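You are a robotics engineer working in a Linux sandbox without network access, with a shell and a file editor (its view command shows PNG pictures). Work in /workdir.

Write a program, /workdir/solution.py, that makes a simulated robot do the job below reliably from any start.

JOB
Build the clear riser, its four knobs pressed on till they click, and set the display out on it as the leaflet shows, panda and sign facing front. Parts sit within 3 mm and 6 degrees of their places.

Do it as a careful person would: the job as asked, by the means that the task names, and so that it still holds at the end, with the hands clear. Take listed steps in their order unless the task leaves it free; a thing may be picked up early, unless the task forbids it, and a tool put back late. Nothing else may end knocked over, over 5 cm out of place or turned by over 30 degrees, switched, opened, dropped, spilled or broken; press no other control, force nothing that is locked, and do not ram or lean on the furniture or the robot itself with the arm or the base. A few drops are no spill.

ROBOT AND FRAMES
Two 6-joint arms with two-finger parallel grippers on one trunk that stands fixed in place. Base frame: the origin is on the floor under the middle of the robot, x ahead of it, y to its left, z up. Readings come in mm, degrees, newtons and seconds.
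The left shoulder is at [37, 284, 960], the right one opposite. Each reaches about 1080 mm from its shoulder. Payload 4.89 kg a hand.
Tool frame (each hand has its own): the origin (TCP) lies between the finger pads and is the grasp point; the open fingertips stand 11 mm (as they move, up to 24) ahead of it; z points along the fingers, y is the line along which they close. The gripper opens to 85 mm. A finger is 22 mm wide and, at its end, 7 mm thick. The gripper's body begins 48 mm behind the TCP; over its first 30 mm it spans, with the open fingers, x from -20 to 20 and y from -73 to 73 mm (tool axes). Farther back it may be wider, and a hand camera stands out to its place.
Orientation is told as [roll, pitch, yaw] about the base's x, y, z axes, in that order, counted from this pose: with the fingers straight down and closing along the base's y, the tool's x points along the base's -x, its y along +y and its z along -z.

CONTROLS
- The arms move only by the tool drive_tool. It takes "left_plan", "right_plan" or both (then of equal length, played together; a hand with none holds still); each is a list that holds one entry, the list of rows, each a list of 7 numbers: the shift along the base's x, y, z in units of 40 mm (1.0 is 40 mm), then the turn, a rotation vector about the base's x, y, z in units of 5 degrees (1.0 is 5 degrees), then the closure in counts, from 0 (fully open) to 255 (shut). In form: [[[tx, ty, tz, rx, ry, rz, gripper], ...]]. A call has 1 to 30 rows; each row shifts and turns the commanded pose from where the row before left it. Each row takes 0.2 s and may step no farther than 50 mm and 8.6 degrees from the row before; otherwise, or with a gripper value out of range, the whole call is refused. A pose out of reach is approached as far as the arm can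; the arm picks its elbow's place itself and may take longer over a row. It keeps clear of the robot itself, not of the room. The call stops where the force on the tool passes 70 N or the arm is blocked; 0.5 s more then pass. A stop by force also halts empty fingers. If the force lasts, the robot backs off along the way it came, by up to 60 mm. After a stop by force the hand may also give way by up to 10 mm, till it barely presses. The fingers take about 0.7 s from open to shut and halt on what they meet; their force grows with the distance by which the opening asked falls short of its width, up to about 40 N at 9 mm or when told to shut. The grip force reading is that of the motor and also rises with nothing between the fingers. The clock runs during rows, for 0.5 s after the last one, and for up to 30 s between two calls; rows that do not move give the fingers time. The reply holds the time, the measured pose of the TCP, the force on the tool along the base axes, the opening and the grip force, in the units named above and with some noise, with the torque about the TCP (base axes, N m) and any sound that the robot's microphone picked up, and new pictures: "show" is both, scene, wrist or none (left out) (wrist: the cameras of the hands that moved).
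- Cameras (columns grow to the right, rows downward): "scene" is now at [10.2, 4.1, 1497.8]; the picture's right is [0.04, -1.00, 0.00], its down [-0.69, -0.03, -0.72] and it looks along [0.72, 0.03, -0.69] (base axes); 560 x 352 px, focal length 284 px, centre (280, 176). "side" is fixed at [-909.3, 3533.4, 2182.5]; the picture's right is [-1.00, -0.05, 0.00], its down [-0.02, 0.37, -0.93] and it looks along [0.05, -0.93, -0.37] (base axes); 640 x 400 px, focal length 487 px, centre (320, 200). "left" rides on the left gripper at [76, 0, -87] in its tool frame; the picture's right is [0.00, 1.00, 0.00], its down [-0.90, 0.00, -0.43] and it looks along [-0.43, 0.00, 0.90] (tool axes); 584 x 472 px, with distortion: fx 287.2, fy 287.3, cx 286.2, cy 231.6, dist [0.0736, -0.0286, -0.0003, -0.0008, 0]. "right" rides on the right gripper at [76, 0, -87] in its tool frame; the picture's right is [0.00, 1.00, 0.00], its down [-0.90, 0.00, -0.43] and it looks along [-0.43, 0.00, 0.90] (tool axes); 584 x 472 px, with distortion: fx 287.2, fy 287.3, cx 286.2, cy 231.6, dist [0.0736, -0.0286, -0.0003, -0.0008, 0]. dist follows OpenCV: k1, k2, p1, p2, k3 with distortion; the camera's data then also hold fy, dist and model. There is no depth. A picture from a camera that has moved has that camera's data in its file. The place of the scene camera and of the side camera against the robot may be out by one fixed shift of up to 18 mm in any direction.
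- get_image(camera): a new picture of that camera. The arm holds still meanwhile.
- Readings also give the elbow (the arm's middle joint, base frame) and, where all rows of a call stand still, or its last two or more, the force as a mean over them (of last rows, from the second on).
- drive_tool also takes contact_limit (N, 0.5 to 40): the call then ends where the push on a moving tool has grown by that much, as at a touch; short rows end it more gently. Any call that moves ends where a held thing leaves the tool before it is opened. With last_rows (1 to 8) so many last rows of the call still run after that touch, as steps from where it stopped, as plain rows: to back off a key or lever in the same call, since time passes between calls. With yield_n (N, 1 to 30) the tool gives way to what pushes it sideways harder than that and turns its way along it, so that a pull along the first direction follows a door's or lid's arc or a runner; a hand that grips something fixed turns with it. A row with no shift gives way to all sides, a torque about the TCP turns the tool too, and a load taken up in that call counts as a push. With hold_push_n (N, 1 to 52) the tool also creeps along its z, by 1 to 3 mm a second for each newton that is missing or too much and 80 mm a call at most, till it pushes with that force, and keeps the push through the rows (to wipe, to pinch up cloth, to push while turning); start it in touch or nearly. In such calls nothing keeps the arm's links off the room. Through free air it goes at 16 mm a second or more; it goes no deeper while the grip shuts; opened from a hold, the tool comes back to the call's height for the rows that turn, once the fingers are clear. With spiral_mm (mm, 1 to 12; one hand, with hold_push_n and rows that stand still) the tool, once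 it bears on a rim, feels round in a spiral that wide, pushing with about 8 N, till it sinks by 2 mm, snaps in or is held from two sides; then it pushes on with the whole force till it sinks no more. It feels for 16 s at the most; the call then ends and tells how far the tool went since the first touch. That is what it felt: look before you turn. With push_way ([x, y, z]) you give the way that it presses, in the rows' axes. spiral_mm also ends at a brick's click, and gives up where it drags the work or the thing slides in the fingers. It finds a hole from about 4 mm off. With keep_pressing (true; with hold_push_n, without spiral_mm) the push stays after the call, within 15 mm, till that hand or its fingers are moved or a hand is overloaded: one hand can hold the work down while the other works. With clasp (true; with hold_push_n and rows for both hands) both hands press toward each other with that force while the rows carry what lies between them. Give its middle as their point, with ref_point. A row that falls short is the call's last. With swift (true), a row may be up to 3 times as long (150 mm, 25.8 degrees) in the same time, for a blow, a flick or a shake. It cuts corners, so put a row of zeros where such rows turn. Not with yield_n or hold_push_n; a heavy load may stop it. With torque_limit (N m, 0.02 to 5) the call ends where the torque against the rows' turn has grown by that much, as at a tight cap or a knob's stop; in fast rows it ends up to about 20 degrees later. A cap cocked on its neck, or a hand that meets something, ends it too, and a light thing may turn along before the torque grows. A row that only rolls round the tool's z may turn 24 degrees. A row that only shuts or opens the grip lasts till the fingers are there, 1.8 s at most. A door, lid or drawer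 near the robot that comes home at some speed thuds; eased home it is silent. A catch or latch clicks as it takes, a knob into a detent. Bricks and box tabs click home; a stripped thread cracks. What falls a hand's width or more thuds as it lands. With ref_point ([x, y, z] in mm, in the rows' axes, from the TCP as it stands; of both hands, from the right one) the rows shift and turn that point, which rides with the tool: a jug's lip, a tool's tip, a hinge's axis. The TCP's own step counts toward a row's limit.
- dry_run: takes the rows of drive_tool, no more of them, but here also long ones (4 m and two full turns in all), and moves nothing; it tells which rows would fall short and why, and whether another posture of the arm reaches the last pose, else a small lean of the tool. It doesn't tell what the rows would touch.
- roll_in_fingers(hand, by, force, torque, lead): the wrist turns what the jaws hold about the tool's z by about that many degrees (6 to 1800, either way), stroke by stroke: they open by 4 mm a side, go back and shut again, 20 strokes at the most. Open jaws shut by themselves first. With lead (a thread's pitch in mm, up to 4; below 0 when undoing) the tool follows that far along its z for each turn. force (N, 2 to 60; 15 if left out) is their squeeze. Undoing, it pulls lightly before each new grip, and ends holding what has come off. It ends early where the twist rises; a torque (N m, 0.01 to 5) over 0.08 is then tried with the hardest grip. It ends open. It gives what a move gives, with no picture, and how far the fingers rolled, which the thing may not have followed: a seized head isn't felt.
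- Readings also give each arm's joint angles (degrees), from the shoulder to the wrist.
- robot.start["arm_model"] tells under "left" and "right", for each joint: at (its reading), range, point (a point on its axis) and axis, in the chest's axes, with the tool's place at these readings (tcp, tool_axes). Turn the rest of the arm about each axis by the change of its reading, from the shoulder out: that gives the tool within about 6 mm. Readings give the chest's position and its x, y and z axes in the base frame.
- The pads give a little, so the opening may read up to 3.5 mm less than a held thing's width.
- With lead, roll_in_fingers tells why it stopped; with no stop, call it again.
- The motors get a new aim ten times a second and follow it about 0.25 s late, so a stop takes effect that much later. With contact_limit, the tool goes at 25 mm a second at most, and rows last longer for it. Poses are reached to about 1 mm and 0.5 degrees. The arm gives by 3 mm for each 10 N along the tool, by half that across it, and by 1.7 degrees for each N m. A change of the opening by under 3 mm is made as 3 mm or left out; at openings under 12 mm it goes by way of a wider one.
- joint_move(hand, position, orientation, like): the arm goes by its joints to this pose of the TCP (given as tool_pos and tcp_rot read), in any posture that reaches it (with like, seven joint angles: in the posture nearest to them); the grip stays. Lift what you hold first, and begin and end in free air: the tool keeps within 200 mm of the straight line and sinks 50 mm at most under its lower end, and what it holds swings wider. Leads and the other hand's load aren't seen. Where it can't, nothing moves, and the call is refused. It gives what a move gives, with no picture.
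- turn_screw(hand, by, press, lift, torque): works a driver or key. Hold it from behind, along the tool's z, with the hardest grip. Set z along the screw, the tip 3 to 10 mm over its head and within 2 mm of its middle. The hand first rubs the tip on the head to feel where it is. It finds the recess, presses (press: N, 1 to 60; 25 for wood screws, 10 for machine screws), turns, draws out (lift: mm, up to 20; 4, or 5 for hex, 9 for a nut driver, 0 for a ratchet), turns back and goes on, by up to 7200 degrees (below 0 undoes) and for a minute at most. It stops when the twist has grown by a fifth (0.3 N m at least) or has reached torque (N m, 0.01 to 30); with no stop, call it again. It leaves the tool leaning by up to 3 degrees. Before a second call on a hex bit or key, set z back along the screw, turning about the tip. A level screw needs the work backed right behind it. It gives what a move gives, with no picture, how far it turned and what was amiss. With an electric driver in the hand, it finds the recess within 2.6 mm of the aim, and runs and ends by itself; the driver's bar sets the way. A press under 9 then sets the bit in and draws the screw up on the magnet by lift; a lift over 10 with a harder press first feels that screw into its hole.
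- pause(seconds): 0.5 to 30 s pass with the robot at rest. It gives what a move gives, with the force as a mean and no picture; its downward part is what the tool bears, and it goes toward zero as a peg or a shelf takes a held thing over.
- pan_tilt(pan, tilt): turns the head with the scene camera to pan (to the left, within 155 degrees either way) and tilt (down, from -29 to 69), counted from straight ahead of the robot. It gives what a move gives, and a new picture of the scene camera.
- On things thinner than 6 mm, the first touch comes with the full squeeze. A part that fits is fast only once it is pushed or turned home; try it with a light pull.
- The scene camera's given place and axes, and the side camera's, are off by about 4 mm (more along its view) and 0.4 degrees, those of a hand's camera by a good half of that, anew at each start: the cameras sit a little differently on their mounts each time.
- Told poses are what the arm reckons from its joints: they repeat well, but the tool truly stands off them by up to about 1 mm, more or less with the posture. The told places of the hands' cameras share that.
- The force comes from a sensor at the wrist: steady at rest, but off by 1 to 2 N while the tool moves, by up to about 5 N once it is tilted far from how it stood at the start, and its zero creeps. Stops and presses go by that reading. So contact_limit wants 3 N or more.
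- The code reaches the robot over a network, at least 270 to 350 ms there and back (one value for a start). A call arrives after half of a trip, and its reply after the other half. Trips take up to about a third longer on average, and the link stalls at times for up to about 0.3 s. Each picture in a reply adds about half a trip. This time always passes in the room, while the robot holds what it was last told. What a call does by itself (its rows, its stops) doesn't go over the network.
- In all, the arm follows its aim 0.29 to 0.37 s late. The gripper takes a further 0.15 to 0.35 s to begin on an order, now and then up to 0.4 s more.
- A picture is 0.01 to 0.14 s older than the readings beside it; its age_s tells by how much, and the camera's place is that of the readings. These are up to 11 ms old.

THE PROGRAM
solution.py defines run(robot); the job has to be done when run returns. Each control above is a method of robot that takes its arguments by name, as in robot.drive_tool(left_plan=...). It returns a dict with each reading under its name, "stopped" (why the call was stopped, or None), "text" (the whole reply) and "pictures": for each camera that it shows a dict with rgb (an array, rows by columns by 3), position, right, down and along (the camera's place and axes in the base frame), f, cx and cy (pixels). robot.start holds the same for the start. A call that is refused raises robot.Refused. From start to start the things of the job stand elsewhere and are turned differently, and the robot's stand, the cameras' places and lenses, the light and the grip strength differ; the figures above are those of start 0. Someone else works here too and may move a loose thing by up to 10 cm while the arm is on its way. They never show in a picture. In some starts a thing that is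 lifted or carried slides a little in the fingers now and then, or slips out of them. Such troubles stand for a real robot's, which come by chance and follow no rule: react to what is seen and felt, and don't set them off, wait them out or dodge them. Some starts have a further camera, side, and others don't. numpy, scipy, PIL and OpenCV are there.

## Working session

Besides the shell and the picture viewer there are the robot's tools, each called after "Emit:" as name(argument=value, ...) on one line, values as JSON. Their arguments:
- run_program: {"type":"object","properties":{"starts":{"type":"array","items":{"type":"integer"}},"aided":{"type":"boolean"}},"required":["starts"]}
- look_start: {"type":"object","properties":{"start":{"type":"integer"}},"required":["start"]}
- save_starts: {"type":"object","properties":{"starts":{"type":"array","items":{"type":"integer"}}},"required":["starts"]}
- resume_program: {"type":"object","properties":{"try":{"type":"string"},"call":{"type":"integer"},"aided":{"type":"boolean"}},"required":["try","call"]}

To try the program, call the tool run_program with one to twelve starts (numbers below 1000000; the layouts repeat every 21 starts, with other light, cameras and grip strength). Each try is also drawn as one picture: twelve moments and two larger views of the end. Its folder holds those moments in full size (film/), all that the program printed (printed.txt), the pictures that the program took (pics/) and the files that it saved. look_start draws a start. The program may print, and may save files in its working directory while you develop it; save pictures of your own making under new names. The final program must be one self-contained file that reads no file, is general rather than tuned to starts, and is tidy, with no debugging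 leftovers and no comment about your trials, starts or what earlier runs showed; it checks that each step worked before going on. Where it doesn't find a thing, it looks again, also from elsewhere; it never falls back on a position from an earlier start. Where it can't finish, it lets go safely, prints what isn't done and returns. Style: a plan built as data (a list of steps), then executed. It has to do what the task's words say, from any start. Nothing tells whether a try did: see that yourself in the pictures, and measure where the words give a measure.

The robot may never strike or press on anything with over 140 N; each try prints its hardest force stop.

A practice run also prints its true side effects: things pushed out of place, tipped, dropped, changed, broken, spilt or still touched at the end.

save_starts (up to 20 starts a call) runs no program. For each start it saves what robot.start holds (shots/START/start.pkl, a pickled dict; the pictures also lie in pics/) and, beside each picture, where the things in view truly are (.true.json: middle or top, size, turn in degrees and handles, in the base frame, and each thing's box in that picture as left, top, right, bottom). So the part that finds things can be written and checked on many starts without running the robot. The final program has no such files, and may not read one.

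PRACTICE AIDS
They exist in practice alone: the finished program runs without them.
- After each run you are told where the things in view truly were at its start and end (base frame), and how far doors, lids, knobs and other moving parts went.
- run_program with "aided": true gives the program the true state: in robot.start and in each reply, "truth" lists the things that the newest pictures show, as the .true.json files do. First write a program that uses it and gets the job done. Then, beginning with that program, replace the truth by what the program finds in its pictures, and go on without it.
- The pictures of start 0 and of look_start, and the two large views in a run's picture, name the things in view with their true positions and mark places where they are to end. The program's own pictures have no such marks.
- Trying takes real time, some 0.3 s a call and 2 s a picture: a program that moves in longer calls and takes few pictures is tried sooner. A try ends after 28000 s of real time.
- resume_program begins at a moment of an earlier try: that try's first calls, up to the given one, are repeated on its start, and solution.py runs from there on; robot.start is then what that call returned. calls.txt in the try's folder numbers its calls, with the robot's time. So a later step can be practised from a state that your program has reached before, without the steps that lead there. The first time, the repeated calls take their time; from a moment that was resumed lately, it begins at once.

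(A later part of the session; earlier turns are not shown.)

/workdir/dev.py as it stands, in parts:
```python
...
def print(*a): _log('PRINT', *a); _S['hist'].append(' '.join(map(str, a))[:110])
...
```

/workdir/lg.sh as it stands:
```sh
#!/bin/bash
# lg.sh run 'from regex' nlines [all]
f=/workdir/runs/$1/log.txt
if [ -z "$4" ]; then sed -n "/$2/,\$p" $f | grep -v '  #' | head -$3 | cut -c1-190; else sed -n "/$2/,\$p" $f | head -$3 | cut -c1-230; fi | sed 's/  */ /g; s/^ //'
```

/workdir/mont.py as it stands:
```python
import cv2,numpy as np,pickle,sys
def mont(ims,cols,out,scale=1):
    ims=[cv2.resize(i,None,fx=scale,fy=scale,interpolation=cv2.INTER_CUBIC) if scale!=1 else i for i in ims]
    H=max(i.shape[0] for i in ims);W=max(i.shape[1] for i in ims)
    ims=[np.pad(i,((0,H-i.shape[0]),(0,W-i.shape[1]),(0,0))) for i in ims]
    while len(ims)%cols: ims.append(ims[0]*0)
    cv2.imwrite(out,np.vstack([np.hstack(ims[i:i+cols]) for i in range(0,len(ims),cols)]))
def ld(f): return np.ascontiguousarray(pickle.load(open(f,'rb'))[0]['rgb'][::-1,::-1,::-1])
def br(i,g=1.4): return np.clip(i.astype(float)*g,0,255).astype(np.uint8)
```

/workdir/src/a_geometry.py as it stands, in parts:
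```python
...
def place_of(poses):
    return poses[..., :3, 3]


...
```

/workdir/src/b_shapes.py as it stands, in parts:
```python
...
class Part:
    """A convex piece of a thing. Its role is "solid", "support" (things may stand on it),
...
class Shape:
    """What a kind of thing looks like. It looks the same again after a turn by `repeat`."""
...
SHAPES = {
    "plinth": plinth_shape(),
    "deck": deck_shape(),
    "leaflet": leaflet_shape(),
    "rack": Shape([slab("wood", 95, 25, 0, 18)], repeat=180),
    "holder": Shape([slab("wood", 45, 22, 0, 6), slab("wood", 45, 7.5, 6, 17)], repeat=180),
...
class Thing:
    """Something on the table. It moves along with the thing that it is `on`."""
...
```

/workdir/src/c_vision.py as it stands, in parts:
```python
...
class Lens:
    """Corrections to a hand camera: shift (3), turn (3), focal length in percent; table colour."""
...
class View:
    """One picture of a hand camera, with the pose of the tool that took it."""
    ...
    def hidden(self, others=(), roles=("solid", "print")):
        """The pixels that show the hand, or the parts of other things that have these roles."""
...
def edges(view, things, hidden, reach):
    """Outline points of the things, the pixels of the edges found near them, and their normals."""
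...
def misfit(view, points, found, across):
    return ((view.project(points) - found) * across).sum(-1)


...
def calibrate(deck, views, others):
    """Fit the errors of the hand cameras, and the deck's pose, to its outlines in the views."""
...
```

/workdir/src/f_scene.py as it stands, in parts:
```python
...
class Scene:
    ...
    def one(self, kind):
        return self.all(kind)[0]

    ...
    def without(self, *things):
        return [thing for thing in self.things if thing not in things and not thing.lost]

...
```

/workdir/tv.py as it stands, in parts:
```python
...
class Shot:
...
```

Emit:
run_program(starts=[0,1,4], aided=true)

```text
start 0: the program ran to its end; ended at 717 s after 278 calls; force stops 0; side effects: none; picture: runs/010_start0/film.png
truly, at the start (base frame, mm): riser plinth middle [903.0, 40.0, 756.0], turned -91.0 degrees; riser post middle [956.0, 454.0, 801.0], turned -89.0 degrees; riser post middle [956.0, 406.0, 801.0], turned -89.0 degrees; riser post middle [957.0, 358.0, 801.0], turned -89.0 degrees; riser post middle [958.0, 310.0, 801.0], turned -89.0 degrees; clear riser deck middle [688.0, 64.0, 755.0], turned 97.0 degrees; small cocoa tub middle [789.0, -239.0, 784.0], turned -104.0 degrees; small cocoa tub middle [968.0, -341.0, 784.0], turned 11.0 degrees; panda ornament middle [854.0, -469.0, 780.0], turned 110.0 degrees; oblong sweet dish middle [653.0, -201.0, 750.0], turned 82.0 degrees; foil truffle middle [660.0, -376.0, 750.0], turned 139.0 degrees; foil truffle middle [856.0, -224.0, 750.0], turned 96.0 degrees; foil truffle middle [882.0, -393.0, 750.0], turned -79.0 degrees; roast sample tin middle [784.0, 308.0, 771.0], turned -175.0 degrees; roast sample tin middle [787.0, 554.0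, 771.0], turned 82.0 degrees; roast sample tin middle [705.0, 303.0, 771.0], turned 136.0 degrees
truly, at the end (base frame, mm): riser plinth middle [792.0, 50.0, 756.0], turned -89.0 degrees; riser post middle [809.0, -114.0, 809.0], turned -133.0 degrees; riser post middle [791.0, 218.0, 804.0], turned -104.0 degrees; riser post middle [867.0, -112.0, 803.0], turned -132.0 degrees; riser post middle [864.0, 213.0, 803.0], turned -104.0 degrees; clear riser deck middle [804.0, 139.0, 800.0], turned 148.0 degrees; small cocoa tub middle [789.0, -239.0, 784.0], turned -104.0 degrees; small cocoa tub middle [968.0, -341.0, 784.0], turned 11.0 degrees; panda ornament middle [854.0, -469.0, 780.0], turned 110.0 degrees; oblong sweet dish middle [653.0, -201.0, 750.0], turned 82.0 degrees; foil truffle middle [660.0, -376.0, 750.0], turned 139.0 degrees; foil truffle middle [856.0, -224.0, 750.0], turned 96.0 degrees; foil truffle middle [882.0, -393.0, 750.0], turned -79.0 degrees; roast sample tin middle [720.0, 164.0, 777.0], turned 16.0 degrees; roast sample tin middle [730.0, 104.0, 777.0], turned 54.0 degrees; roast sample tin middle [734.0, 34.0, 777.0], turned 120.0 degrees
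8 setbacks; ['Stopped: too many attempts. Not done: lay the deck on the posts; press on knob 1; press on knob 2; press on kn']

start 1: the program ran to its end; ended at 602 s after 214 calls; force stops 0; side effects: none; picture: runs/010_start1/film.png
truly, at the start (base frame, mm): riser plinth middle [876.0, 27.0, 756.0], turned -90.0 degrees; riser post middle [939.0, 475.0, 801.0], turned -90.0 degrees; riser post middle [939.0, 427.0, 801.0], turned -90.0 degrees; riser post middle [938.0, 379.0, 801.0], turned -90.0 degrees; riser post middle [938.0, 331.0, 801.0], turned -90.0 degrees; clear riser deck middle [689.0, 26.0, 755.0], turned -93.0 degrees; small cocoa tub middle [920.0, -256.0, 784.0], turned -78.0 degrees; small cocoa tub middle [816.0, -359.0, 784.0], turned 62.0 degrees; panda ornament middle [674.0, -206.0, 780.0], turned -101.0 degrees; oblong sweet dish middle [816.0, -251.0, 750.0], turned -90.0 degrees; foil truffle middle [627.0, -301.0, 750.0], turned -73.0 degrees; foil truffle middle [983.0, -298.0, 750.0], turned -39.0 degrees; foil truffle middle [723.0, -460.0, 750.0], turned -142.0 degrees; roast sample tin middle [747.0, 532.0, 771.0], turned -28.0 degrees; roast sample tin middle [765.0, 286.0, 771.0], turned 31.0 degrees; roast sample tin middle [848.0, 566.0, 771.0], turned 125.0 degrees
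truly, at the end (base frame, mm): riser plinth middle [799.0, 38.0, 756.0], turned -90.0 degrees; riser post middle [798.0, -125.0, 803.0], turned -134.0 degrees; riser post middle [795.0, 201.0, 803.0], turned -101.0 degrees; riser post middle [873.0, -125.0, 803.0], turned -164.0 degrees; riser post middle [872.0, 201.0, 803.0], turned -105.0 degrees; clear riser deck middle [619.0, 26.0, 755.0], turned -90.0 degrees; small cocoa tub middle [920.0, -256.0, 784.0], turned -78.0 degrees; small cocoa tub middle [816.0, -359.0, 784.0], turned 62.0 degrees; panda ornament middle [674.0, -206.0, 780.0], turned -101.0 degrees; oblong sweet dish middle [816.0, -251.0, 750.0], turned -90.0 degrees; roast sample tin middle [747.0, 532.0, 771.0], turned -28.0 degrees; roast sample tin middle [765.0, 286.0, 771.0], turned 31.0 degrees; roast sample tin middle [848.0, 566.0, 771.0], turned 125.0 degrees; cocoa sign middle [787.0, 109.0, 762.0], turned -37.0 degrees; riser knob middle [821.0, 273.0, 749.0], turned -147.0 degrees; riser knob middle [869.0, 302.0, 749.0], turned -108.0 degrees
8 setbacks; ['Stopped: too many attempts. Not done: stand the sign in its slot; set the yellow tin in its socket; set the or']

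start 4: the program ran to its end; ended at 526 s after 198 calls; force stops 0; side effects: none; picture: runs/010_start4/film.png
truly, at the start (base frame, mm): riser plinth middle [884.0, 151.0, 756.0], turned -85.0 degrees; riser post middle [947.0, 544.0, 801.0], turned -88.0 degrees; riser post middle [949.0, 496.0, 801.0], turned -88.0 degrees; riser post middle [950.0, 448.0, 801.0], turned -88.0 degrees; riser post middle [952.0, 400.0, 801.0], turned -88.0 degrees; clear riser deck middle [683.0, 71.0, 755.0], turned -92.0 degrees; small cocoa tub middle [972.0, -314.0, 784.0], turned 75.0 degrees; small cocoa tub middle [801.0, -259.0, 784.0], turned 12.0 degrees; panda ornament middle [717.0, -374.0, 780.0], turned -178.0 degrees; oblong sweet dish middle [852.0, -119.0, 750.0], turned 84.0 degrees; foil truffle middle [715.0, -293.0, 750.0], turned -11.0 degrees; foil truffle middle [730.0, -238.0, 750.0], turned -97.0 degrees; roast sample tin middle [952.0, 662.0, 771.0], turned 32.0 degrees; roast sample tin middle [730.0, 471.0, 771.0], turned 39.0 degrees; roast sample tin middle [800.0, 601.0, 771.0], turned -165.0 degrees; cocoa sign middle [661.0, -201.0, 776.0], turned -115.0 degrees
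truly, at the end (base frame, mm): riser plinth middle [806.0, 113.0, 756.0], turned -88.0 degrees; riser post middle [843.0, -51.0, 768.0], turned -105.0 degrees; riser post middle [798.0, 276.0, 803.0], turned -93.0 degrees; riser post middle [884.0, -47.0, 803.0], turned -134.0 degrees; riser post middle [875.0, 278.0, 803.0], turned -104.0 degrees; clear riser deck middle [622.0, 71.0, 755.0], turned -90.0 degrees; small cocoa tub middle [972.0, -314.0, 784.0], turned 75.0 degrees; small cocoa tub middle [801.0, -259.0, 784.0], turned 12.0 degrees; panda ornament middle [717.0, -374.0, 780.0], turned -178.0 degrees; oblong sweet dish middle [852.0, -119.0, 750.0], turned 84.0 degrees; foil truffle middle [1003.0, -121.0, 750.0], turned 87.0 degrees; foil truffle middle [715.0, -293.0, 750.0], turned -11.0 degrees; foil truffle middle [730.0, -238.0, 750.0], turned -97.0 degrees; roast sample tin middle [952.0, 662.0, 771.0], turned 32.0 degrees; roast sample tin middle [730.0, 471.0, 771.0], turned 39.0 degrees; roast sample tin middle [800.0, 601.0, 771.0], turned -165.0 degrees
6 setbacks; ['Stopped: no way to take the post. Not done: stand post 4 in the plinth; stand the sign in its slot; set the ye']
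```

```bash
cd /workdir && ./lg.sh 010_start0 'STEP lay the deck' 30 all | grep -v look; echo; ./lg.sh 010_start1 'STEP stand the sign' 22 all| grep -v look; echo;  ./lg.sh 010_start4 'STEP stand post 4' 22 all| grep -v look; grep -h 'spiral\|PRINT' runs/010_start*/log.txt | cut -c1-300 | sed 's/  */ /g' | grep spiral
```

```text
494.9 STEP lay the deck on the posts call 187
494.9 plan deck [631.2 65.5 740. ] -> [827.1 51.5 845. ] L c2.3 w4 o19 | lean 10 roll -64 spare 276 | lean 10 roll 104 spare 29 0.3s
499.5 #188 l 12 d [-153.5 25. -33.6] g 198 -> [575.6, 64.4, 821.3] F [0.0, 0.7, -0.8] w 19.2 0.2 
499.5 confirm deck True n 250 share 1.00 like 0.92 [250, 250] [631.2 65.2 740. ] 90.3 err [-0.8 0.2 0. ] yaw 0.3 tilt 0.0/0 0.1s
501.6 #190 l 2 d [ 0.2 -0.6 0. ] g 198 -> [575.6, 63.7, 821.2] F [0.3, 0.8, -1.2] w 19.2 0.0 
504.8 #191 l 11 d [ 0.2 0.1 -49.3] g 198 {'contact_limit': 6} -> [575.6, 63.6, 772.2] F [0.5, 1.5, -1.1] w 19.2 0.0 
507.2 #192 l 4 d [0. 0. 0.] g 255 -> [575.5, 63.6, 772.2] F [0.0, 1.5, -0.7] w 3.9 36.8 
514.9 #194 l 30 d [283.4 -9.3 137.2] g 255 -> [859.2, 53.7, 909.3] F [0.0, 0.6, -3.3] w 3.9 36.4 
516.5 #195 l 3 d [23.6 -0.8 0. ] g 255 -> [882.8, 53.3, 909.4] F [-0.2, 0.8, -3.6] w 3.9 36.5 
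516.5 confirm plinth False n 215 share 0.42 like 0.00 [215, 99] [791.6 51. 740. ] -89.2 err [-0.4 1. -0. ] yaw -0.2 tilt 0.0/0 0.2s
516.5 PRINT lay the deck on the posts: the plinth is not where it was; trying again
523.2 #197 l 24 d [-145.2 62. 34.1] g 255 -> [738.0, 116.1, 943.3] F [1.6, 0.7, -3.3] w 3.9 37.0 
529.2 #199 l 18 d [ -0.4 -129.5 0.2] g 1 -> [738.0, -13.2, 943.7] F [0.6, -0.1, -0.9] w 84.8 0.0 
529.2 discover plinth True upright like 0.43 [795.9 52.5 740. ] -90.9 err [3.9 2.5 0. ] yaw -1.9 tilt 0.0/0 0.4s
533.6 #201 l 12 d [148.9 65.6 -26.7] g 1 -> [886.4, 52.8, 916.0] F [0.8, 0.5, -0.4] w 84.8 0.1 
533.6 confirm plinth False n 126 share 0.23 like 0.45 [126, 95] [795.9 52.5 740. ] -90.9 err [3.9 2.5 0. ] yaw -1.9 tilt 0.0/0 0.2s
533.6 PRINT lay the deck on the posts: the plinth is not where it was; trying again
540.0 #203 l 23 d [-144.5 64.1 27.5] g 1 -> [742.3, 116.9, 944.1] F [0.8, 0.3, -1.0] w 84.8 0.1 
545.2 #205 l 18 d [ -0.4 -128.7 -0.6] g 1 -> [743.2, -12.5, 943.6] F [0.5, 0.0, -0.6] w 84.8 0.0 
545.2 discover plinth True upright like 0.49 [795.8 47.9 740. ] -90.9 err [ 3.8 -2.1 0. ] yaw -1.9 tilt 0.0/0 0.4s
549.4 #207 l 11 d [143.6 60.3 -26.6] g 1 -> [886.1, 47.3, 916.7] F [0.1, 0.2, -0.3] w 84.8 0.1 

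313.7 STEP stand the sign in its slot call 118
313.7 plan sign [ 692.3 -304.5 746. ] -> [743.6 -71.5 760. ] R c1.1 w4 o19 | lean 0 roll -83 spare 283 | lean 0 roll -74 spare 156 0.3s
320.3 #119 l 23 d [-255.4 640. 175.2] g 188 -> [539.9, 520.7, 1059.8] F [0.1, -0.4, 0.0] w 22.3 0.2 
326.4 #120 r 20 d [ 153.2 215.2 -204.8] g 198 -> [693.0, -303.5, 855.2] F [-0.3, -0.5, -0.9] w 19.2 0.0 
326.4 confirm sign in holder True n 205 share 0.44 like 0.41 [205, 196] [ 693.5 -304.5 740. ] 80.6 err [-1.5 0.5 0. ] yaw -1.4 tilt 0.0/0 0.1s
328.2 #122 r 2 d [ 0.5 -1. 0. ] g 198 -> [694.0, -304.6, 855.0] F [-0.5, 0.1, -0.4] w 19.2 0.0 
331.9 #123 r 14 d [ -0.5 0.1 -64.6] g 198 {'contact_limit': 6} -> [693.7, -304.1, 790.0] F [0.1, -0.2, 0.1] w 19.2 0.0 
334.2 #124 r 4 d [0. 0. 0.] g 255 -> [693.7, -304.1, 790.1] F [-0.1, -0.2, 0.2] w 4.1 36.0 
338.4 #126 r 14 d [ 49.9 233.1 64. ] g 255 -> [743.0, -71.3, 854.1] F [0.1, -0.5, -0.6] w 4.1 36.0 
338.4 confirm plinth True n 216 share 0.64 like 0.58 [216, 89] [803.7 39.3 740. ] -89.6 err [ 1.7 -0.7 0. ] yaw -0.6 tilt 0.0/0 0.2s
338.4 held before sign err [-0. 0.3 -0. ] yaw -0.4 tilt 0.2/0
338.4 held after err [-0.4 1.3 -0.5] yaw -0.4 tilt 4.3/0 change [-0.4 3.1 -0.4] 4.1 deg [0.91, 0.79, 0.86, 0.68, 0.54, 0.33, 0.33, 0.12, 0.0]
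340.6 #128 r 2 d [1.9 0.6 0. ] g 255 -> [745.4, -71.0, 854.2] F [-0.6, -0.2, -0.7] w 4.1 35.8 
344.3 #129 r 20 d [ -0.5 0.3 -51.6] g 255 {'contact_limit': 4} -> [744.1, -71.1, 812.9] F [-1.0, 0.0, 0.4] w 4.1 35.5 stopped in row 15: TOUCH
352.9 #130 r 5 d [0. 0. 0.] g 255 {'hold_push_n': 10, 'spiral_mm': 5} -> [743.5, -69.8, 803.8] F [-0.3, 0.2, 0.8] w 4.1 35.9 the right tool went since the first touch: [-0.9, 1.0, -8.8] | stopped in row 5: it sank and bears aga
354.8 #131 r 4 d [0. 0. 0.] g 220 -> [743.5, -69.7, 803.8] F [-0.1, 0.4, 0.1] w 12.0 0.0 
356.9 #132 r 5 d [ 0. 0. 66.7] g 220 -> [743.5, -69.5, 870.4] F [-0.4, 0.1, -0.6] w 12.0 0.1 
361.5 #133 r 18 d [-32.7 -2. 6.8] g 220 -> [711.7, -70.9, 877.3] F [-0.6, -1.6, -0.7] w 12.0 0.0 

279.4 STEP stand post 4 in the plinth call 103
279.4 plan post [948.3 543. 745. ] -> [809. -50.5 747. ] L c0.5 w15 o30 | lean 0 roll 15 spare 23 | lean 0 roll 10 spare 35 0.5s
284.4 #104 l 13 d [153. 263.6 2. ] g 165 -> [948.5, 543.3, 907.4] F [0.1, -0.1, 0.4] w 29.6 0.2 
284.4 confirm rack True n 213 share 0.85 like 0.94 [213, 213] [950.3 471.2 740. ] 91.6 no truth 0.1s
286.5 #106 l 2 d [-0.2 -0.1 0. ] g 165 -> [947.7, 543.1, 907.2] F [0.6, 0.0, 0.1] w 29.6 0.1 
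291.1 #107 l 18 d [ 0.6 0.1 -81.7] g 165 {'contact_limit': 6} -> [948.0, 543.0, 826.0] F [0.3, -0.1, 0.2] w 29.6 0.1 
293.3 #108 l 4 d [0. 0. 0.] g 246 -> [948.0, 543.0, 826.0] F [0.0, 0.0, 0.5] w 14.8 29.0 
301.8 #110 l 30 d [-107.2 -456.5 53. ] g 246 -> [840.2, 87.1, 880.7] F [0.2, 1.6, 4.9] w 9.5 20.8 
304.2 #111 l 7 d [ -32.2 -136.9 -0. ] g 246 -> [807.0, -49.7, 879.0] F [0.1, 0.1, 0.6] w 7.6 24.6 
304.2 confirm plinth True n 140 share 0.50 like 0.66 [140, 103] [806.7 112.6 740. ] -88.8 err [ 0.7 -0.4 0. ] yaw -0.8 tilt 0.0/0 0.2s
304.2 held before post err [-13.6 2.4 40.7] yaw 0.0 tilt 0.4/21
304.2 held after err [-12.1 0.8 38.3] yaw 0.0 tilt 4.5/21 change [ 5.6 -2.5 -2.2] 4.4 deg [0.26, 0.13, 0.12, 0.17, 0.22, 0.1, 0.19, 0.12, 0.17]
306.7 #113 l 2 d [0.7 0.5 0. ] g 246 -> [808.4, -49.3, 879.9] F [0.8, 0.5, 2.2] w 7.6 25.2 
308.0 #114 l 21 d [ -0.7 0.1 -51.4] g 246 {'contact_limit': 4} -> [808.0, -49.3, 879.7] F [0.0, 0.1, 1.6] w 7.6 24.6 stopped in row 2: TOUCH
325.6 #115 l 5 d [0. 0. 0.] g 246 {'hold_push_n': 10, 'spiral_mm': 5} -> [812.7, -50.6, 871.1] F [-1.5, 1.0, 6.7] w 7.6 25.3 the left tool went since the first touch: [4.8, -1.3, -8.7]
325.6 PRINT stand post 4 in the plinth: the post does not go down into its place; trying again
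327.8 #116 l 5 d [-5. 1.4 10.4] g 246 -> [807.3, -49.3, 876.8] F [-0.1, 0.2, -0.7] w 7.6 25.2 
327.8 confirm plinth True n 162 share 0.53 like 0.65 [162, 117] [806.6 112.2 740. ] -89.0 err [ 0.6 -0.8 0. ] yaw -1.0 tilt 0.0/0 0.2s
 212.2 #85 l 5 d [0. 0. 0.] g 246 {'hold_push_n': 10, 'spiral_mm': 5} -> [868.0, -108.8, 829.9] F [0.3, -0.6, 1.4] w 14.8 40.0 the left tool went since the first touch: [2.3, -0.3, -13.0] | stopped in row 5: it sank and bears again, or is held from two sides; the commanded pose is now the measured
 367.9 #142 l 5 d [0. 0. 0.] g 255 {'hold_push_n': 10, 'spiral_mm': 5} -> [733.3, -55.0, 804.0] F [1.5, 0.0, 0.5] w 3.9 35.7 the left tool went since the first touch: [-3.2, -2.4, -11.3] | stopped in row 5: it sank and bears again, or is held from two sides; the commanded pose is now the measured 
 458.2 #171 l 5 d [0. 0. 0.] g 164 {'hold_push_n': 10, 'spiral_mm': 5} -> [728.2, 104.7, 787.0] F [0.9, 0.5, 9.9] w 35.9 18.7 the left tool went since the first touch: [-9.4, -1.3, -3.0]
 267.4 #100 l 5 d [0. 0. 0.] g 246 {'hold_push_n': 10, 'spiral_mm': 5} -> [797.3, 206.8, 828.2] F [0.6, -3.6, 9.4] w 14.9 39.9 the left tool went since the first touch: [-3.3, 4.4, -0.4]
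 309.6 #115 l 5 d [0. 0. 0.] g 246 {'hold_push_n': 10, 'spiral_mm': 5} -> [804.1, -124.3, 828.3] F [-0.6, -0.6, 1.3] w 14.9 39.8 the left tool went since the first touch: [2.8, -1.0, -13.1] | stopped in row 5: it sank and bears again, or is held from two sides; the commanded pose is now the measur
 352.9 #130 r 5 d [0. 0. 0.] g 255 {'hold_push_n': 10, 'spiral_mm': 5} -> [743.5, -69.8, 803.8] F [-0.3, 0.2, 0.8] w 4.1 35.9 the right tool went since the first touch: [-0.9, 1.0, -8.8] | stopped in row 5: it sank and bears again, or is held from two sides; the commanded pose is now the measured 
 398.2 #146 l 5 d [0. 0. 0.] g 255 {'hold_push_n': 10, 'spiral_mm': 5} -> [743.2, -72.4, 804.5] F [1.1, -0.9, -0.2] w 4.1 35.9 the left tool went since the first touch: [-1.4, -4.9, -13.1] | stopped in row 5: it sank and bears again, or is held from two sides; the commanded pose is now the measure
 440.9 #161 l 5 d [0. 0. 0.] g 255 {'hold_push_n': 10, 'spiral_mm': 5} -> [739.6, -67.6, 809.1] F [-1.9, -0.8, 7.4] w 4.1 35.3 the left tool went since the first touch: [-4.3, 8.2, -3.5]
 274.4 #100 l 5 d [0. 0. 0.] g 246 {'hold_push_n': 10, 'spiral_mm': 5} -> [796.1, 277.0, 827.4] F [0.3, -5.9, 6.9] w 14.8 28.9 the left tool went since the first touch: [-3.4, 1.1, -0.9]
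 325.6 #115 l 5 d [0. 0. 0.] g 246 {'hold_push_n': 10, 'spiral_mm': 5} -> [812.7, -50.6, 871.1] F [-1.5, 1.0, 6.7] w 7.6 25.3 the left tool went since the first touch: [4.8, -1.3, -8.7]
 339.7 #120 l 5 d [0. 0. 0.] g 246 {'hold_push_n': 10, 'spiral_mm': 5} -> [805.3, -51.2, 865.8] F [-0.2, 0.5, 0.6] w 7.6 24.7 the left tool went since the first touch: [-5.1, -0.3, -6.1] | stopped in row 5: it sank and bears again, or is held from two sides; the commanded pose is now the measured 
 362.2 #125 l 5 d [0. 0. 0.] g 246 {'hold_push_n': 10, 'spiral_mm': 5} -> [796.7, -48.0, 823.8] F [0.2, 0.3, -0.1] w 1.9 0.6 the left tool went since the first touch: [-7.1, -1.3, -47.9] | stopped in row 5: the held thing left the tool; the commanded pose is now the measured one
```

View /workdir/v/a.png

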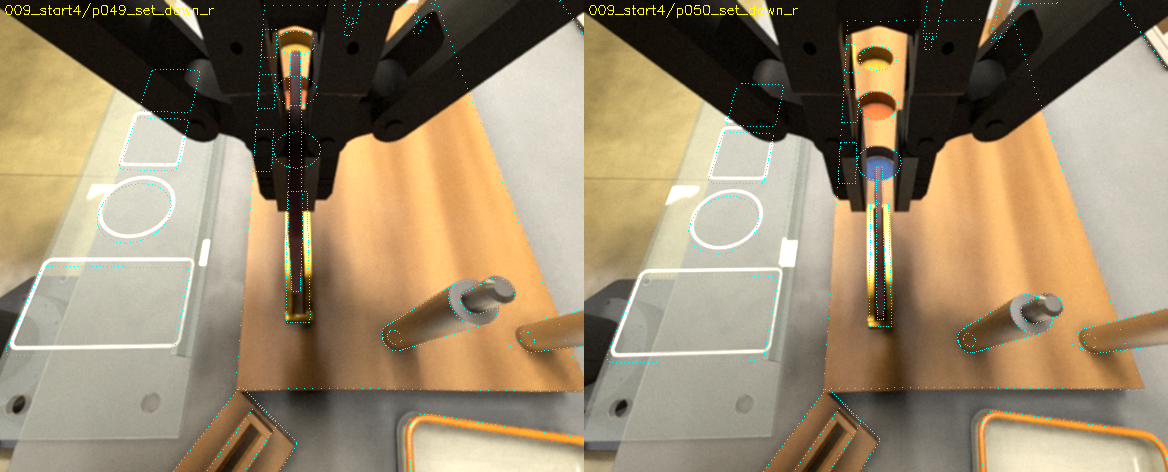

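```bash
cd /workdir && cat > t9.py <<'EOF'
from tv import *
np.set_printoptions(precision=2)
base=SHAPES['deck']
for run in ('010_start0','010_start1','010_start4'):
    S=[Shot(f) for f in sorted(glob.glob(f'runs/{run}/p*_calibrate_*.pkl'))]
    o=[o for o in S[0].truth if 'deck' in o['name']][0]
    for scale,top in ((1,4.5),(1,5.5),(1,6.5),(.995,4.5),(1.005,4.5),(1.005,5.5)):
        SHAPES['deck']=Shape([Part(p.colour,p.points*(scale,scale,1)+(0,0,top-4.5),p.role) for p in base.parts])
        L={h:Lens(grey=S[0].grey) for h in 'lr'}
        V=[View(s.picture,L[s.name[-5]],s.tool,s.opening) for s in S]
        deck=Thing('deck',S[-1].scene.one('deck').pose); oth=S[-1].scene.without(S[-1].scene.one('deck'))
        calibrate(deck,V,oth)
        r=np.concatenate([misfit(v,*edges(v,[deck],v.hidden(oth),2)) for v in V])
        print(run[-6:],scale,top,'res %.3f'%np.abs(r).clip(max=1).mean(),place_of(deck.pose)-(*o['centre'][:2],740),L['l'].error,L['r'].error)
EOF
OMP_NUM_THREADS=1 python t9.py
```

```text
start0 1 4.5 res 0.225 [-1.22  0.51  0.37] [-1.29 -1.67  2.14  0.03  0.18 -0.34 -0.51] [ 2.46  1.97  0.57  0.36  0.09  0.22 -0.75]
start0 1 5.5 res 0.224 [-1.22  0.51 -0.61] [-1.29 -1.65  2.11  0.03  0.18 -0.34 -0.51] [ 2.46  1.98  0.5   0.36  0.09  0.22 -0.72]
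start0 1 6.5 res 0.224 [-1.22  0.51 -1.61] [-1.29 -1.65  2.12  0.03  0.18 -0.34 -0.51] [ 2.46  1.98  0.52  0.36  0.09  0.22 -0.73]
start0 0.995 4.5 res 0.243 [-1.23  0.51 -0.23] [-1.23 -2.04  3.39 -0.01  0.15 -0.33 -0.33] [ 2.27  1.6   2.    0.32  0.15  0.23 -0.7 ]
start0 1.005 4.5 res 0.254 [-1.21  0.49  1.  ] [-1.32 -1.2   0.87  0.09  0.19 -0.35 -0.69] [ 2.62  2.41 -0.51  0.41  0.04  0.2  -0.96]
start0 1.005 5.5 res 0.255 [-1.21  0.49 -0.01] [-1.32 -1.21  0.89  0.09  0.19 -0.34 -0.7 ] [ 2.62  2.41 -0.48  0.41  0.05  0.2  -0.97]
start1 1 4.5 res 0.266 [-0.   -0.56  1.31] [ 1.67  0.91  2.13  0.1   0.54 -0.27 -0.02] [-1.59  1.18  0.05  0.26  0.13 -0.48 -0.64]
start1 1 5.5 res 0.265 [-0.   -0.56  0.3 ] [ 1.66  0.9   2.15  0.1   0.54 -0.27 -0.02] [-1.58  1.18  0.11  0.26  0.12 -0.48 -0.66]
start1 1 6.5 res 0.266 [-0.   -0.55 -0.68] [ 1.67  0.92  2.12  0.1   0.54 -0.27 -0.02] [-1.59  1.19  0.08  0.26  0.13 -0.48 -0.65]
start1 0.995 4.5 res 0.254 [-0.01 -0.56  0.72] [ 1.65  0.58  3.86  0.09  0.54 -0.29 -0.18] [-1.55  0.79  0.98  0.21  0.13 -0.51 -0.3 ]
start1 1.005 4.5 res 0.307 [-0.   -0.55  1.87] [ 1.79  1.25  0.82  0.13  0.51 -0.23 -0.04] [-1.6   1.58 -0.67  0.31  0.12 -0.44 -1.05]
start1 1.005 5.5 res 0.307 [-0.   -0.55  0.88] [ 1.8   1.25  0.76  0.13  0.51 -0.23 -0.01] [-1.6   1.58 -0.7   0.31  0.12 -0.44 -1.04]
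start4 1 4.5 res 0.302 [ 1.07 -0.53  1.58] [-1.82 -1.86  1.72  0.09  0.13  0.26  0.1 ] [-0.29 -0.08 -0.61 -0.09 -0.21  0.17 -0.31]
start4 1 5.5 res 0.301 [ 1.07 -0.53  0.58] [-1.82 -1.87  1.71  0.09  0.13  0.26  0.11] [-0.29 -0.07 -0.59 -0.09 -0.21  0.17 -0.32]
start4 1 6.5 res 0.302 [ 1.07 -0.53 -0.39] [-1.82 -1.85  1.68  0.09  0.13  0.26  0.11] [-0.3  -0.07 -0.67 -0.09 -0.21  0.17 -0.29]
start4 0.995 4.5 res 0.269 [ 1.07 -0.61  1.2 ] [-1.83 -2.17  1.89  0.03  0.14  0.25  0.56] [-0.27 -0.35  0.46 -0.12 -0.21  0.16 -0.18]
start4 1.005 4.5 res 0.322 [ 1.07 -0.38  1.84] [-1.81 -1.63  1.71  0.13  0.12  0.27 -0.31] [-0.29  0.22 -1.18 -0.03 -0.21  0.17 -0.67]
start4 1.005 5.5 res 0.321 [ 1.07 -0.38  0.84] [-1.81 -1.62  1.76  0.14  0.12  0.27 -0.33] [-0.29  0.22 -1.19 -0.03 -0.21  0.17 -0.67]
```

```bash
cd /workdir && wc -l src/*.py && cat src/a_geometry.py src/b_shapes.py
```

```text
  114 src/a_geometry.py
  245 src/b_shapes.py
  377 src/c_vision.py
  215 src/d_space.py
   79 src/e_hands.py
  123 src/f_scene.py
  346 src/g_job.py
 1499 total
"""Build the clear riser and set the cocoa display out on it as the leaflet shows.

The hand cameras find every part and are calibrated on the deck's printed outlines. The plinth
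is drawn to where both arms reach it. Each step of PLAN then looks at its part, chooses a grasp
that is free at both ends, carries the part low, seats it by touch and looks at the result.
Lengths are in mm, angles in degrees, forces in newtons; poses are 4x4 matrices in the base frame.
"""
from dataclasses import dataclass, field, replace
from functools import cache, cached_property
from itertools import compress, islice, product

import cv2
import numpy as np
from scipy.optimize import least_squares
from scipy.spatial import ConvexHull
from scipy.spatial.transform import Rotation

TABLE = 740.0
X, Y, Z = np.eye(3)
inverse = np.linalg.inv


class Setback(Exception):
    """An attempt went wrong in a way that another look and another try may mend."""


# ------------------------------------------------------------------------------------ geometry

def length(vectors):
    return np.linalg.norm(vectors, axis=-1)


def frame(position=(0, 0, 0), rotation=np.eye(3)):
    """Poses from positions and rotation matrices; leading axes broadcast."""
    position, rotation = np.asarray(position, float), np.asarray(rotation, float)
    poses = np.zeros(np.broadcast_shapes(position.shape[:-1], rotation.shape[:-2]) + (4, 4))
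    poses[..., :3, :3], poses[..., :3, 3], poses[..., 3, 3] = rotation, position, 1
    return poses


def turned(vectors):
    """Poses that only turn, by these rotation vectors."""
    vectors = np.asarray(vectors, float)
    matrices = Rotation.from_rotvec(vectors.reshape(-1, 3), degrees=True).as_matrix()
    return frame(rotation=matrices.reshape(vectors.shape[:-1] + (3, 3)))


def about(axis, angles):
    return turned(np.multiply.outer(angles, axis))


def level(x, y, z, yaw=0):
    return frame(np.stack(np.broadcast_arrays(x, y, z), -1)) @ about(Z, yaw)


def raised(poses, height):
    return frame(np.multiply.outer(height, Z)) @ poses


def nudged(pose, change, pivot=(0, 0, 0)):
    """The pose shifted by change[:3] and turned by change[3:] about a pivot, in its own axes."""
    return pose @ frame(np.add(pivot, change[:3])) @ turned(change[3:]) @ frame(np.negative(pivot))


def apply(poses, points):
    return np.asarray(points) @ poses[..., :3, :3].swapaxes(-1, -2) + poses[..., None, :3, 3]


def place_of(poses):
    return poses[..., :3, 3]


def yaw_of(poses):
    return np.degrees(np.arctan2(poses[..., 1, 0], poses[..., 0, 0]))


def tilt_of(poses):
    return np.degrees(np.arccos(np.clip(poses[..., 2, 2], -1, 1)))


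def angle_between(first, second):
    trace = (first[..., :3, :3] * second[..., :3, :3]).sum((-1, -2))
    return np.degrees(np.arccos(np.clip((trace - 1) / 2, -1, 1)))


def wrap(angles):
    return (angles + 180) % 360 - 180


def grid(*axes):
    """All combinations of the values, one array for each axis."""
    return [a.ravel() for a in np.meshgrid(*axes, indexing="ij")]


def outline(half_x, half_y, corner):
    """The corners of a rounded rectangle."""
    arc = np.radians(np.linspace(0, 90, 7 if corner > 6 else 3))
    quarter = np.c_[half_x - corner * (1 - np.cos(arc)), half_y - corner * (1 - np.sin(arc))]
    return np.vstack([quarter, quarter[::-1] * (-1, 1), -quarter, quarter[::-1] * (1, -1)])


def spread_over(spans, spacing):
    """Where evenly spaced points fall on a chain of spans: on which span, and at what share."""
    walked = np.r_[0, np.cumsum(spans)]
    stops = np.arange(0, walked[-1], spacing)
    span = np.searchsorted(walked, stops, "right") - 1
    return span, ((stops - walked[span]) / spans[span])[:, None]


def trace(corners, spacing):
    """Evenly spaced points around a polygon."""
    sides = np.roll(corners, -1, 0) - corners
    side, share = spread_over(length(sides), spacing)
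    return corners[side] + share * sides[side]

# -------------------------------------------------------------------------------------- shapes
# A thing's origin is the middle of its underside and its front is its own -y side.

@dataclass(eq=False)
class Part:
    """A convex piece of a thing. Its role is "solid", "support" (things may stand on it),
    "print" (a flat patch), "line" (a printed outline) or "clear" (solid, but not to be seen)."""
    colour: str
    points: np.ndarray
    role: str = "solid"

    @cached_property
    def hull(self):
        return ConvexHull(self.points)

    @cached_property
    def planes(self):
        return np.unique(self.hull.equations.round(4), axis=0)

    def silhouette(self, eye):
        """The two ends of each edge that parts the facets facing the eye from the others."""
        hull = self.hull
        facing = hull.equations[:, :3] @ eye + hull.equations[:, 3] > 0
        facet, corner = np.nonzero(facing[:, None] & ~facing[hull.neighbors])
        return [self.points[hull.simplices[facet, (corner + i) % 3]] for i in (1, 2)]

    def moved(self, pose):
        return Part(self.colour, apply(pose, self.points), self.role)

    def contains(self, points):
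        return (points @ self.planes[:, :3].T + self.planes[:, 3]).max(-1) < -0.05

    def crossed(self, starts, ways, first, last):
        """Whether the lines start + t * way pass through the part, for t from first to last."""
        outside = starts @ self.planes[:, :3].T + self.planes[:, 3] + 0.6
        rate = ways @ self.planes[:, :3].T + 1e-9
        crossing = -outside / rate
        enters = np.where(rate < 0, crossing, first).max(-1).clip(min=first)
        return enters < np.where(rate > 0, crossing, last).min(-1).clip(max=last)

    def surface(self, count):
        """Points spread over the surface, and their normals."""
        if self.role == "line":
            ring = self.points[:len(self.points) // 2]
            points = trace(ring, length(ring - np.roll(ring, 1, 0)).sum() / count)
            return points, np.tile(Z, (len(points), 1))
        corners = self.points[self.hull.simplices]
        area = np.cumsum(length(np.cross(*(corners[:, 1:] - corners[:, :1]).swapaxes(0, 1))))
        facet = np.searchsorted(area, (np.arange(count) + 0.5) / count * area[-1])
        weights = np.random.default_rng(0).dirichlet((1, 1, 1), count)
        return np.einsum("nk,nkd->nd", weights, corners[facet]), self.hull.equations[facet, :3]


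def slab(colour, half_x, half_y, bottom, top, at=(0, 0), corner=0.2, role="solid"):
    ring = outline(half_x, half_y, corner) + at
    return Part(colour, np.vstack([np.c_[ring, np.full(len(ring), z)] for z in (top, bottom)]), role)


def lathe(colour, profile, at=(0, 0), role="solid"):
    angles = np.radians(np.arange(0, 360, 15))
    rings = [np.c_[r * np.cos(angles), r * np.sin(angles), np.full(24, z)] for r, z in profile]
    return Part(colour, np.vstack(rings) + (*at, 0), role)


def drum(colour, radius, bottom, top, at=(0, 0), role="solid"):
    return lathe(colour, [(radius, top), (radius, bottom)], at, role)


def egg(colour, centre, radii, turn=(0, 0, 0)):
    ball = lathe(colour, [(np.cos(a), np.sin(a)) for a in np.radians(np.arange(-80, 90, 20))])
    rotation = Rotation.from_euler("xyz", turn, degrees=True).as_matrix()
    return Part(colour, ball.points * radii).moved(frame(centre, rotation))


@dataclass(eq=False)
class Shape:
    """What a kind of thing looks like. It looks the same again after a turn by `repeat`."""
    parts: list
    repeat: int = 360

    @cached_property
    def points(self):
        return np.vstack([part.points for part in self.parts])

    @cached_property
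    def middle(self):
        return (self.points.min(0) + self.points.max(0)) / 2

    @cached_property
    def radius(self):
        return length(self.points - self.middle).max()

    @cached_property
    def solids(self):
        return [part for part in self.parts if part.role in ("solid", "support")]

    @cached_property
    def samples(self):
        """Points on the visible surface, with their normals and the bits of their colours."""
        coloured = [part for part in self.parts if part.colour]
        total = sum(part.hull.area ** 0.5 for part in coloured)
        found = []
        for part in coloured:
            points, normals = part.surface(int(260 * part.hull.area ** 0.5 / total))
            bare = np.ones(len(points), bool)
            for other in self.parts:
                if other.role not in ("clear", "line"):
                    bare &= ~other.contains(points)
            found.append((points[bare], normals[bare], np.full(bare.sum(), bits_of(part))))
        return [np.concatenate(column) for column in zip(*found)]


POST_HOLES = [(-163, 73.5), (163, 73.5), (-163, -2.5), (163, -2.5)]
SOCKETS = {"yellow": (-125, -60), "orange": (-55, -60), "blue": (15, -60)}
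SLOT = (110, -60)
DECK_HOLES = [(x, y - 35.5) for x, y in POST_HOLES]
MARKS = {"green tub": (-112.8, -3.4), "red tub": (-43.3, -3.4), "panda": (28.1, -3.4),
         "dish": (103.5, -3.4)}
RACK_HOLES = [(x, 0) for x in (-72, -24, 24, 72)]
PLINTH_TOP, DECK_TOP, DISH_FLOOR, SHOULDER = 20, 4.5, 3, 98


def plinth_shape():
    top = PLINTH_TOP
    parts = [slab("wood", 190, 95, 0, top, role="support"),
             slab("brass", 44.6, 7, top, top + 12, SLOT)]
    parts += [drum("", 3.9, top - 0.2, top + 0.2, at, "print") for at in POST_HOLES]
    for colour, (x, y) in SOCKETS.items():
        parts += [drum(colour, 19.3, top - 0.2, top + 0.2, (x, y), "print"),
                  slab(colour, 22, 7.4, top - 0.2, top + 0.2, (x, y - 27.5), role="print")]
    return Shape(parts)


def deck_shape():
    line = dict(bottom=DECK_TOP - 0.1, top=DECK_TOP, role="line")
    return Shape([slab("line", 30.3, 24.3, at=MARKS["green tub"], corner=4, **line),
                  slab("line", 30.3, 24.3, at=MARKS["red tub"], corner=4, **line),
                  drum("line", 27.4, at=MARKS["panda"], **line),
                  slab("line", 29.3, 51.4, at=MARKS["dish"], corner=4, **line),
                  slab("", 180, 57.5, 0, DECK_TOP, role="clear"),
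                  slab("", 148, 2, DECK_TOP, 30, (0, 55.5), role="clear")])


def tin_shape(colour):
    return Shape([drum(colour, 17.6, 0, 49.5), drum(colour, 18.3, 49.5, 61.5),
                  drum("label", 17.8, 19, 40, role="print")], repeat=15)


def tub_shape(colour):
    return Shape([slab(colour, 27.5, 21.8, 0, 78, corner=3.9),
                  slab(colour, 28.8, 23, 78, 87.5, corner=2.5),
                  slab("label", 20, 22, 12, 62, role="print")], repeat=180)


def dish_shape():
    walls = [slab("", 1.5, 48, 0, 20, (x, 0), role="clear") for x in (-26.3, 26.3)]
    walls += [slab("", 25, 1.5, 0, 20, (0, y), role="clear") for y in (-49.3, 49.3)]
    return Shape([slab("rim", 26.5, 49.4, 19.7, 19.8, corner=11, role="line"), *walls,
                  slab("paper glare", 20, 43, 0, 3, corner=8, role="floor")], repeat=180)


def panda_shape():
    parts = [drum("lawn", 26.3, 0, 5.5), egg("paper glare", (0, 2.9, 26.4), (20.3, 18, 21.7)),
             egg("paper glare", (0, -0.2, 58.9), (18.7, 16.4, 16.4))]
    for side in (-1, 1):
        parts += [egg("black", (side * 13.1, 0.6, 73.2), (5.6, 2.7, 5.8)),
                  egg("black", (side * 6.3, -13, 59.5), (4.5, 3, 5)),
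                  egg("black", (side * 15.1, -6.2, 36.8), (5.8, 12.6, 6), (21.5, 0, -19.5 * side)),
                  egg("black", (side * 12.4, -14.7, 15.5), (8.2, 10.6, 6.9))]
    return Shape(parts)


def leaflet_shape():
    parts = [slab("paper label", 211, 1.5, 1, 70, role="print"), slab("", 212, 1, 0, 304)]
    return Shape([part.moved(about(X, -29.5)) for part in parts])


SHAPES = {
    "plinth": plinth_shape(),
    "deck": deck_shape(),
    "leaflet": leaflet_shape(),
    "rack": Shape([slab("wood", 95, 25, 0, 18)], repeat=180),
    "holder": Shape([slab("wood", 45, 22, 0, 6), slab("wood", 45, 7.5, 6, 17)], repeat=180),
    "post": Shape([drum("steel", 3.6, 0, 13), drum("steel", 7.5, 13, SHOULDER),
                   drum("steel", 7.5, SHOULDER - 0.1, SHOULDER + 0.1, role="print"),
                   lathe("steel", [(3.8, SHOULDER), (3.8, 112), (2.6, 113.3)])], repeat=15),
    "sign": Shape([slab("purple", 40, 2, 0, 60)]),
    "knob": Shape([lathe("brass", [(10, 0), (10, 14), (7, 16.8), (1, 18)])], repeat=15),
    "dish": dish_shape(),
    "panda": panda_shape(),
    "truffle": Shape([lathe("foil", [(10.5, 0), (10.7, 4), (10.7, 9), (10.1, 13), (8, 16),
                                     (5.5, 18), (2, 19.5)])], repeat=15),
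    **{f"{colour} tin": tin_shape(colour) for colour in SOCKETS},
    **{f"{colour} tub": tub_shape(colour) for colour in ("green", "red")},
}
SIGN_IN_HOLDER = frame((0, 0, 6))
SHAPES["sign in holder"] = Shape(
    [SHAPES["sign"].parts[0].moved(SIGN_IN_HOLDER), *SHAPES["holder"].parts], repeat=180)


@dataclass(eq=False)
class Thing:
    """Something on the table. It moves along with the thing that it is `on`."""
    kind: str
    pose: np.ndarray
    on: "Thing" = None
    rest: str = "upright"
    lost: bool = False
    placed: bool = False

    @property
    def shape(self):
        return SHAPES[self.kind]

    @property
    def centre(self):
        return apply(self.pose, [self.shape.middle])[0]

    def rides_on(self, other):
        return self is other or (self.on is not None and self.on.rides_on(other))


# --------------------------------------------------------------------------------- the gripper

def fingertip(opening):
    """How far the fingertips stand ahead of the TCP; they swing forward as they close."""
    return np.sqrt(57.5 ** 2 - (opening / 2 - 5.5) ** 2) - 33


def finger_parts(opening):
    """Pad and knuckle of both fingers in the tool frame, from rows of
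    (half width, inner y, outer y, z)."""
    y, tip = opening / 2, fingertip(opening)
    pad = [(11, y, y + 7, tip), (11, y, y + 12, tip - 20), (11, y, y + 14, tip - 37.5)]
    knuckle = [(13.5, y + 3, y + 14, tip - 37.5), (19.5, y + 2, y + 31, tip - 49),
               (19.5, 8, 62 + y / 4, -75)]
    return [Part("", np.array([(sx * half, sy * edge, z) for half, *edges, z in rows
                               for edge in edges for sx in (-1, 1)]))
            for rows in (pad, knuckle) for sy in (-1, 1)]


PALM = slab("", 22, 30, -80, -54)
WRIST = [drum("", 42, -150, -80), drum("", 62, -300, -150), slab("", 30, 26, -125, -72, (72, 0))]
```

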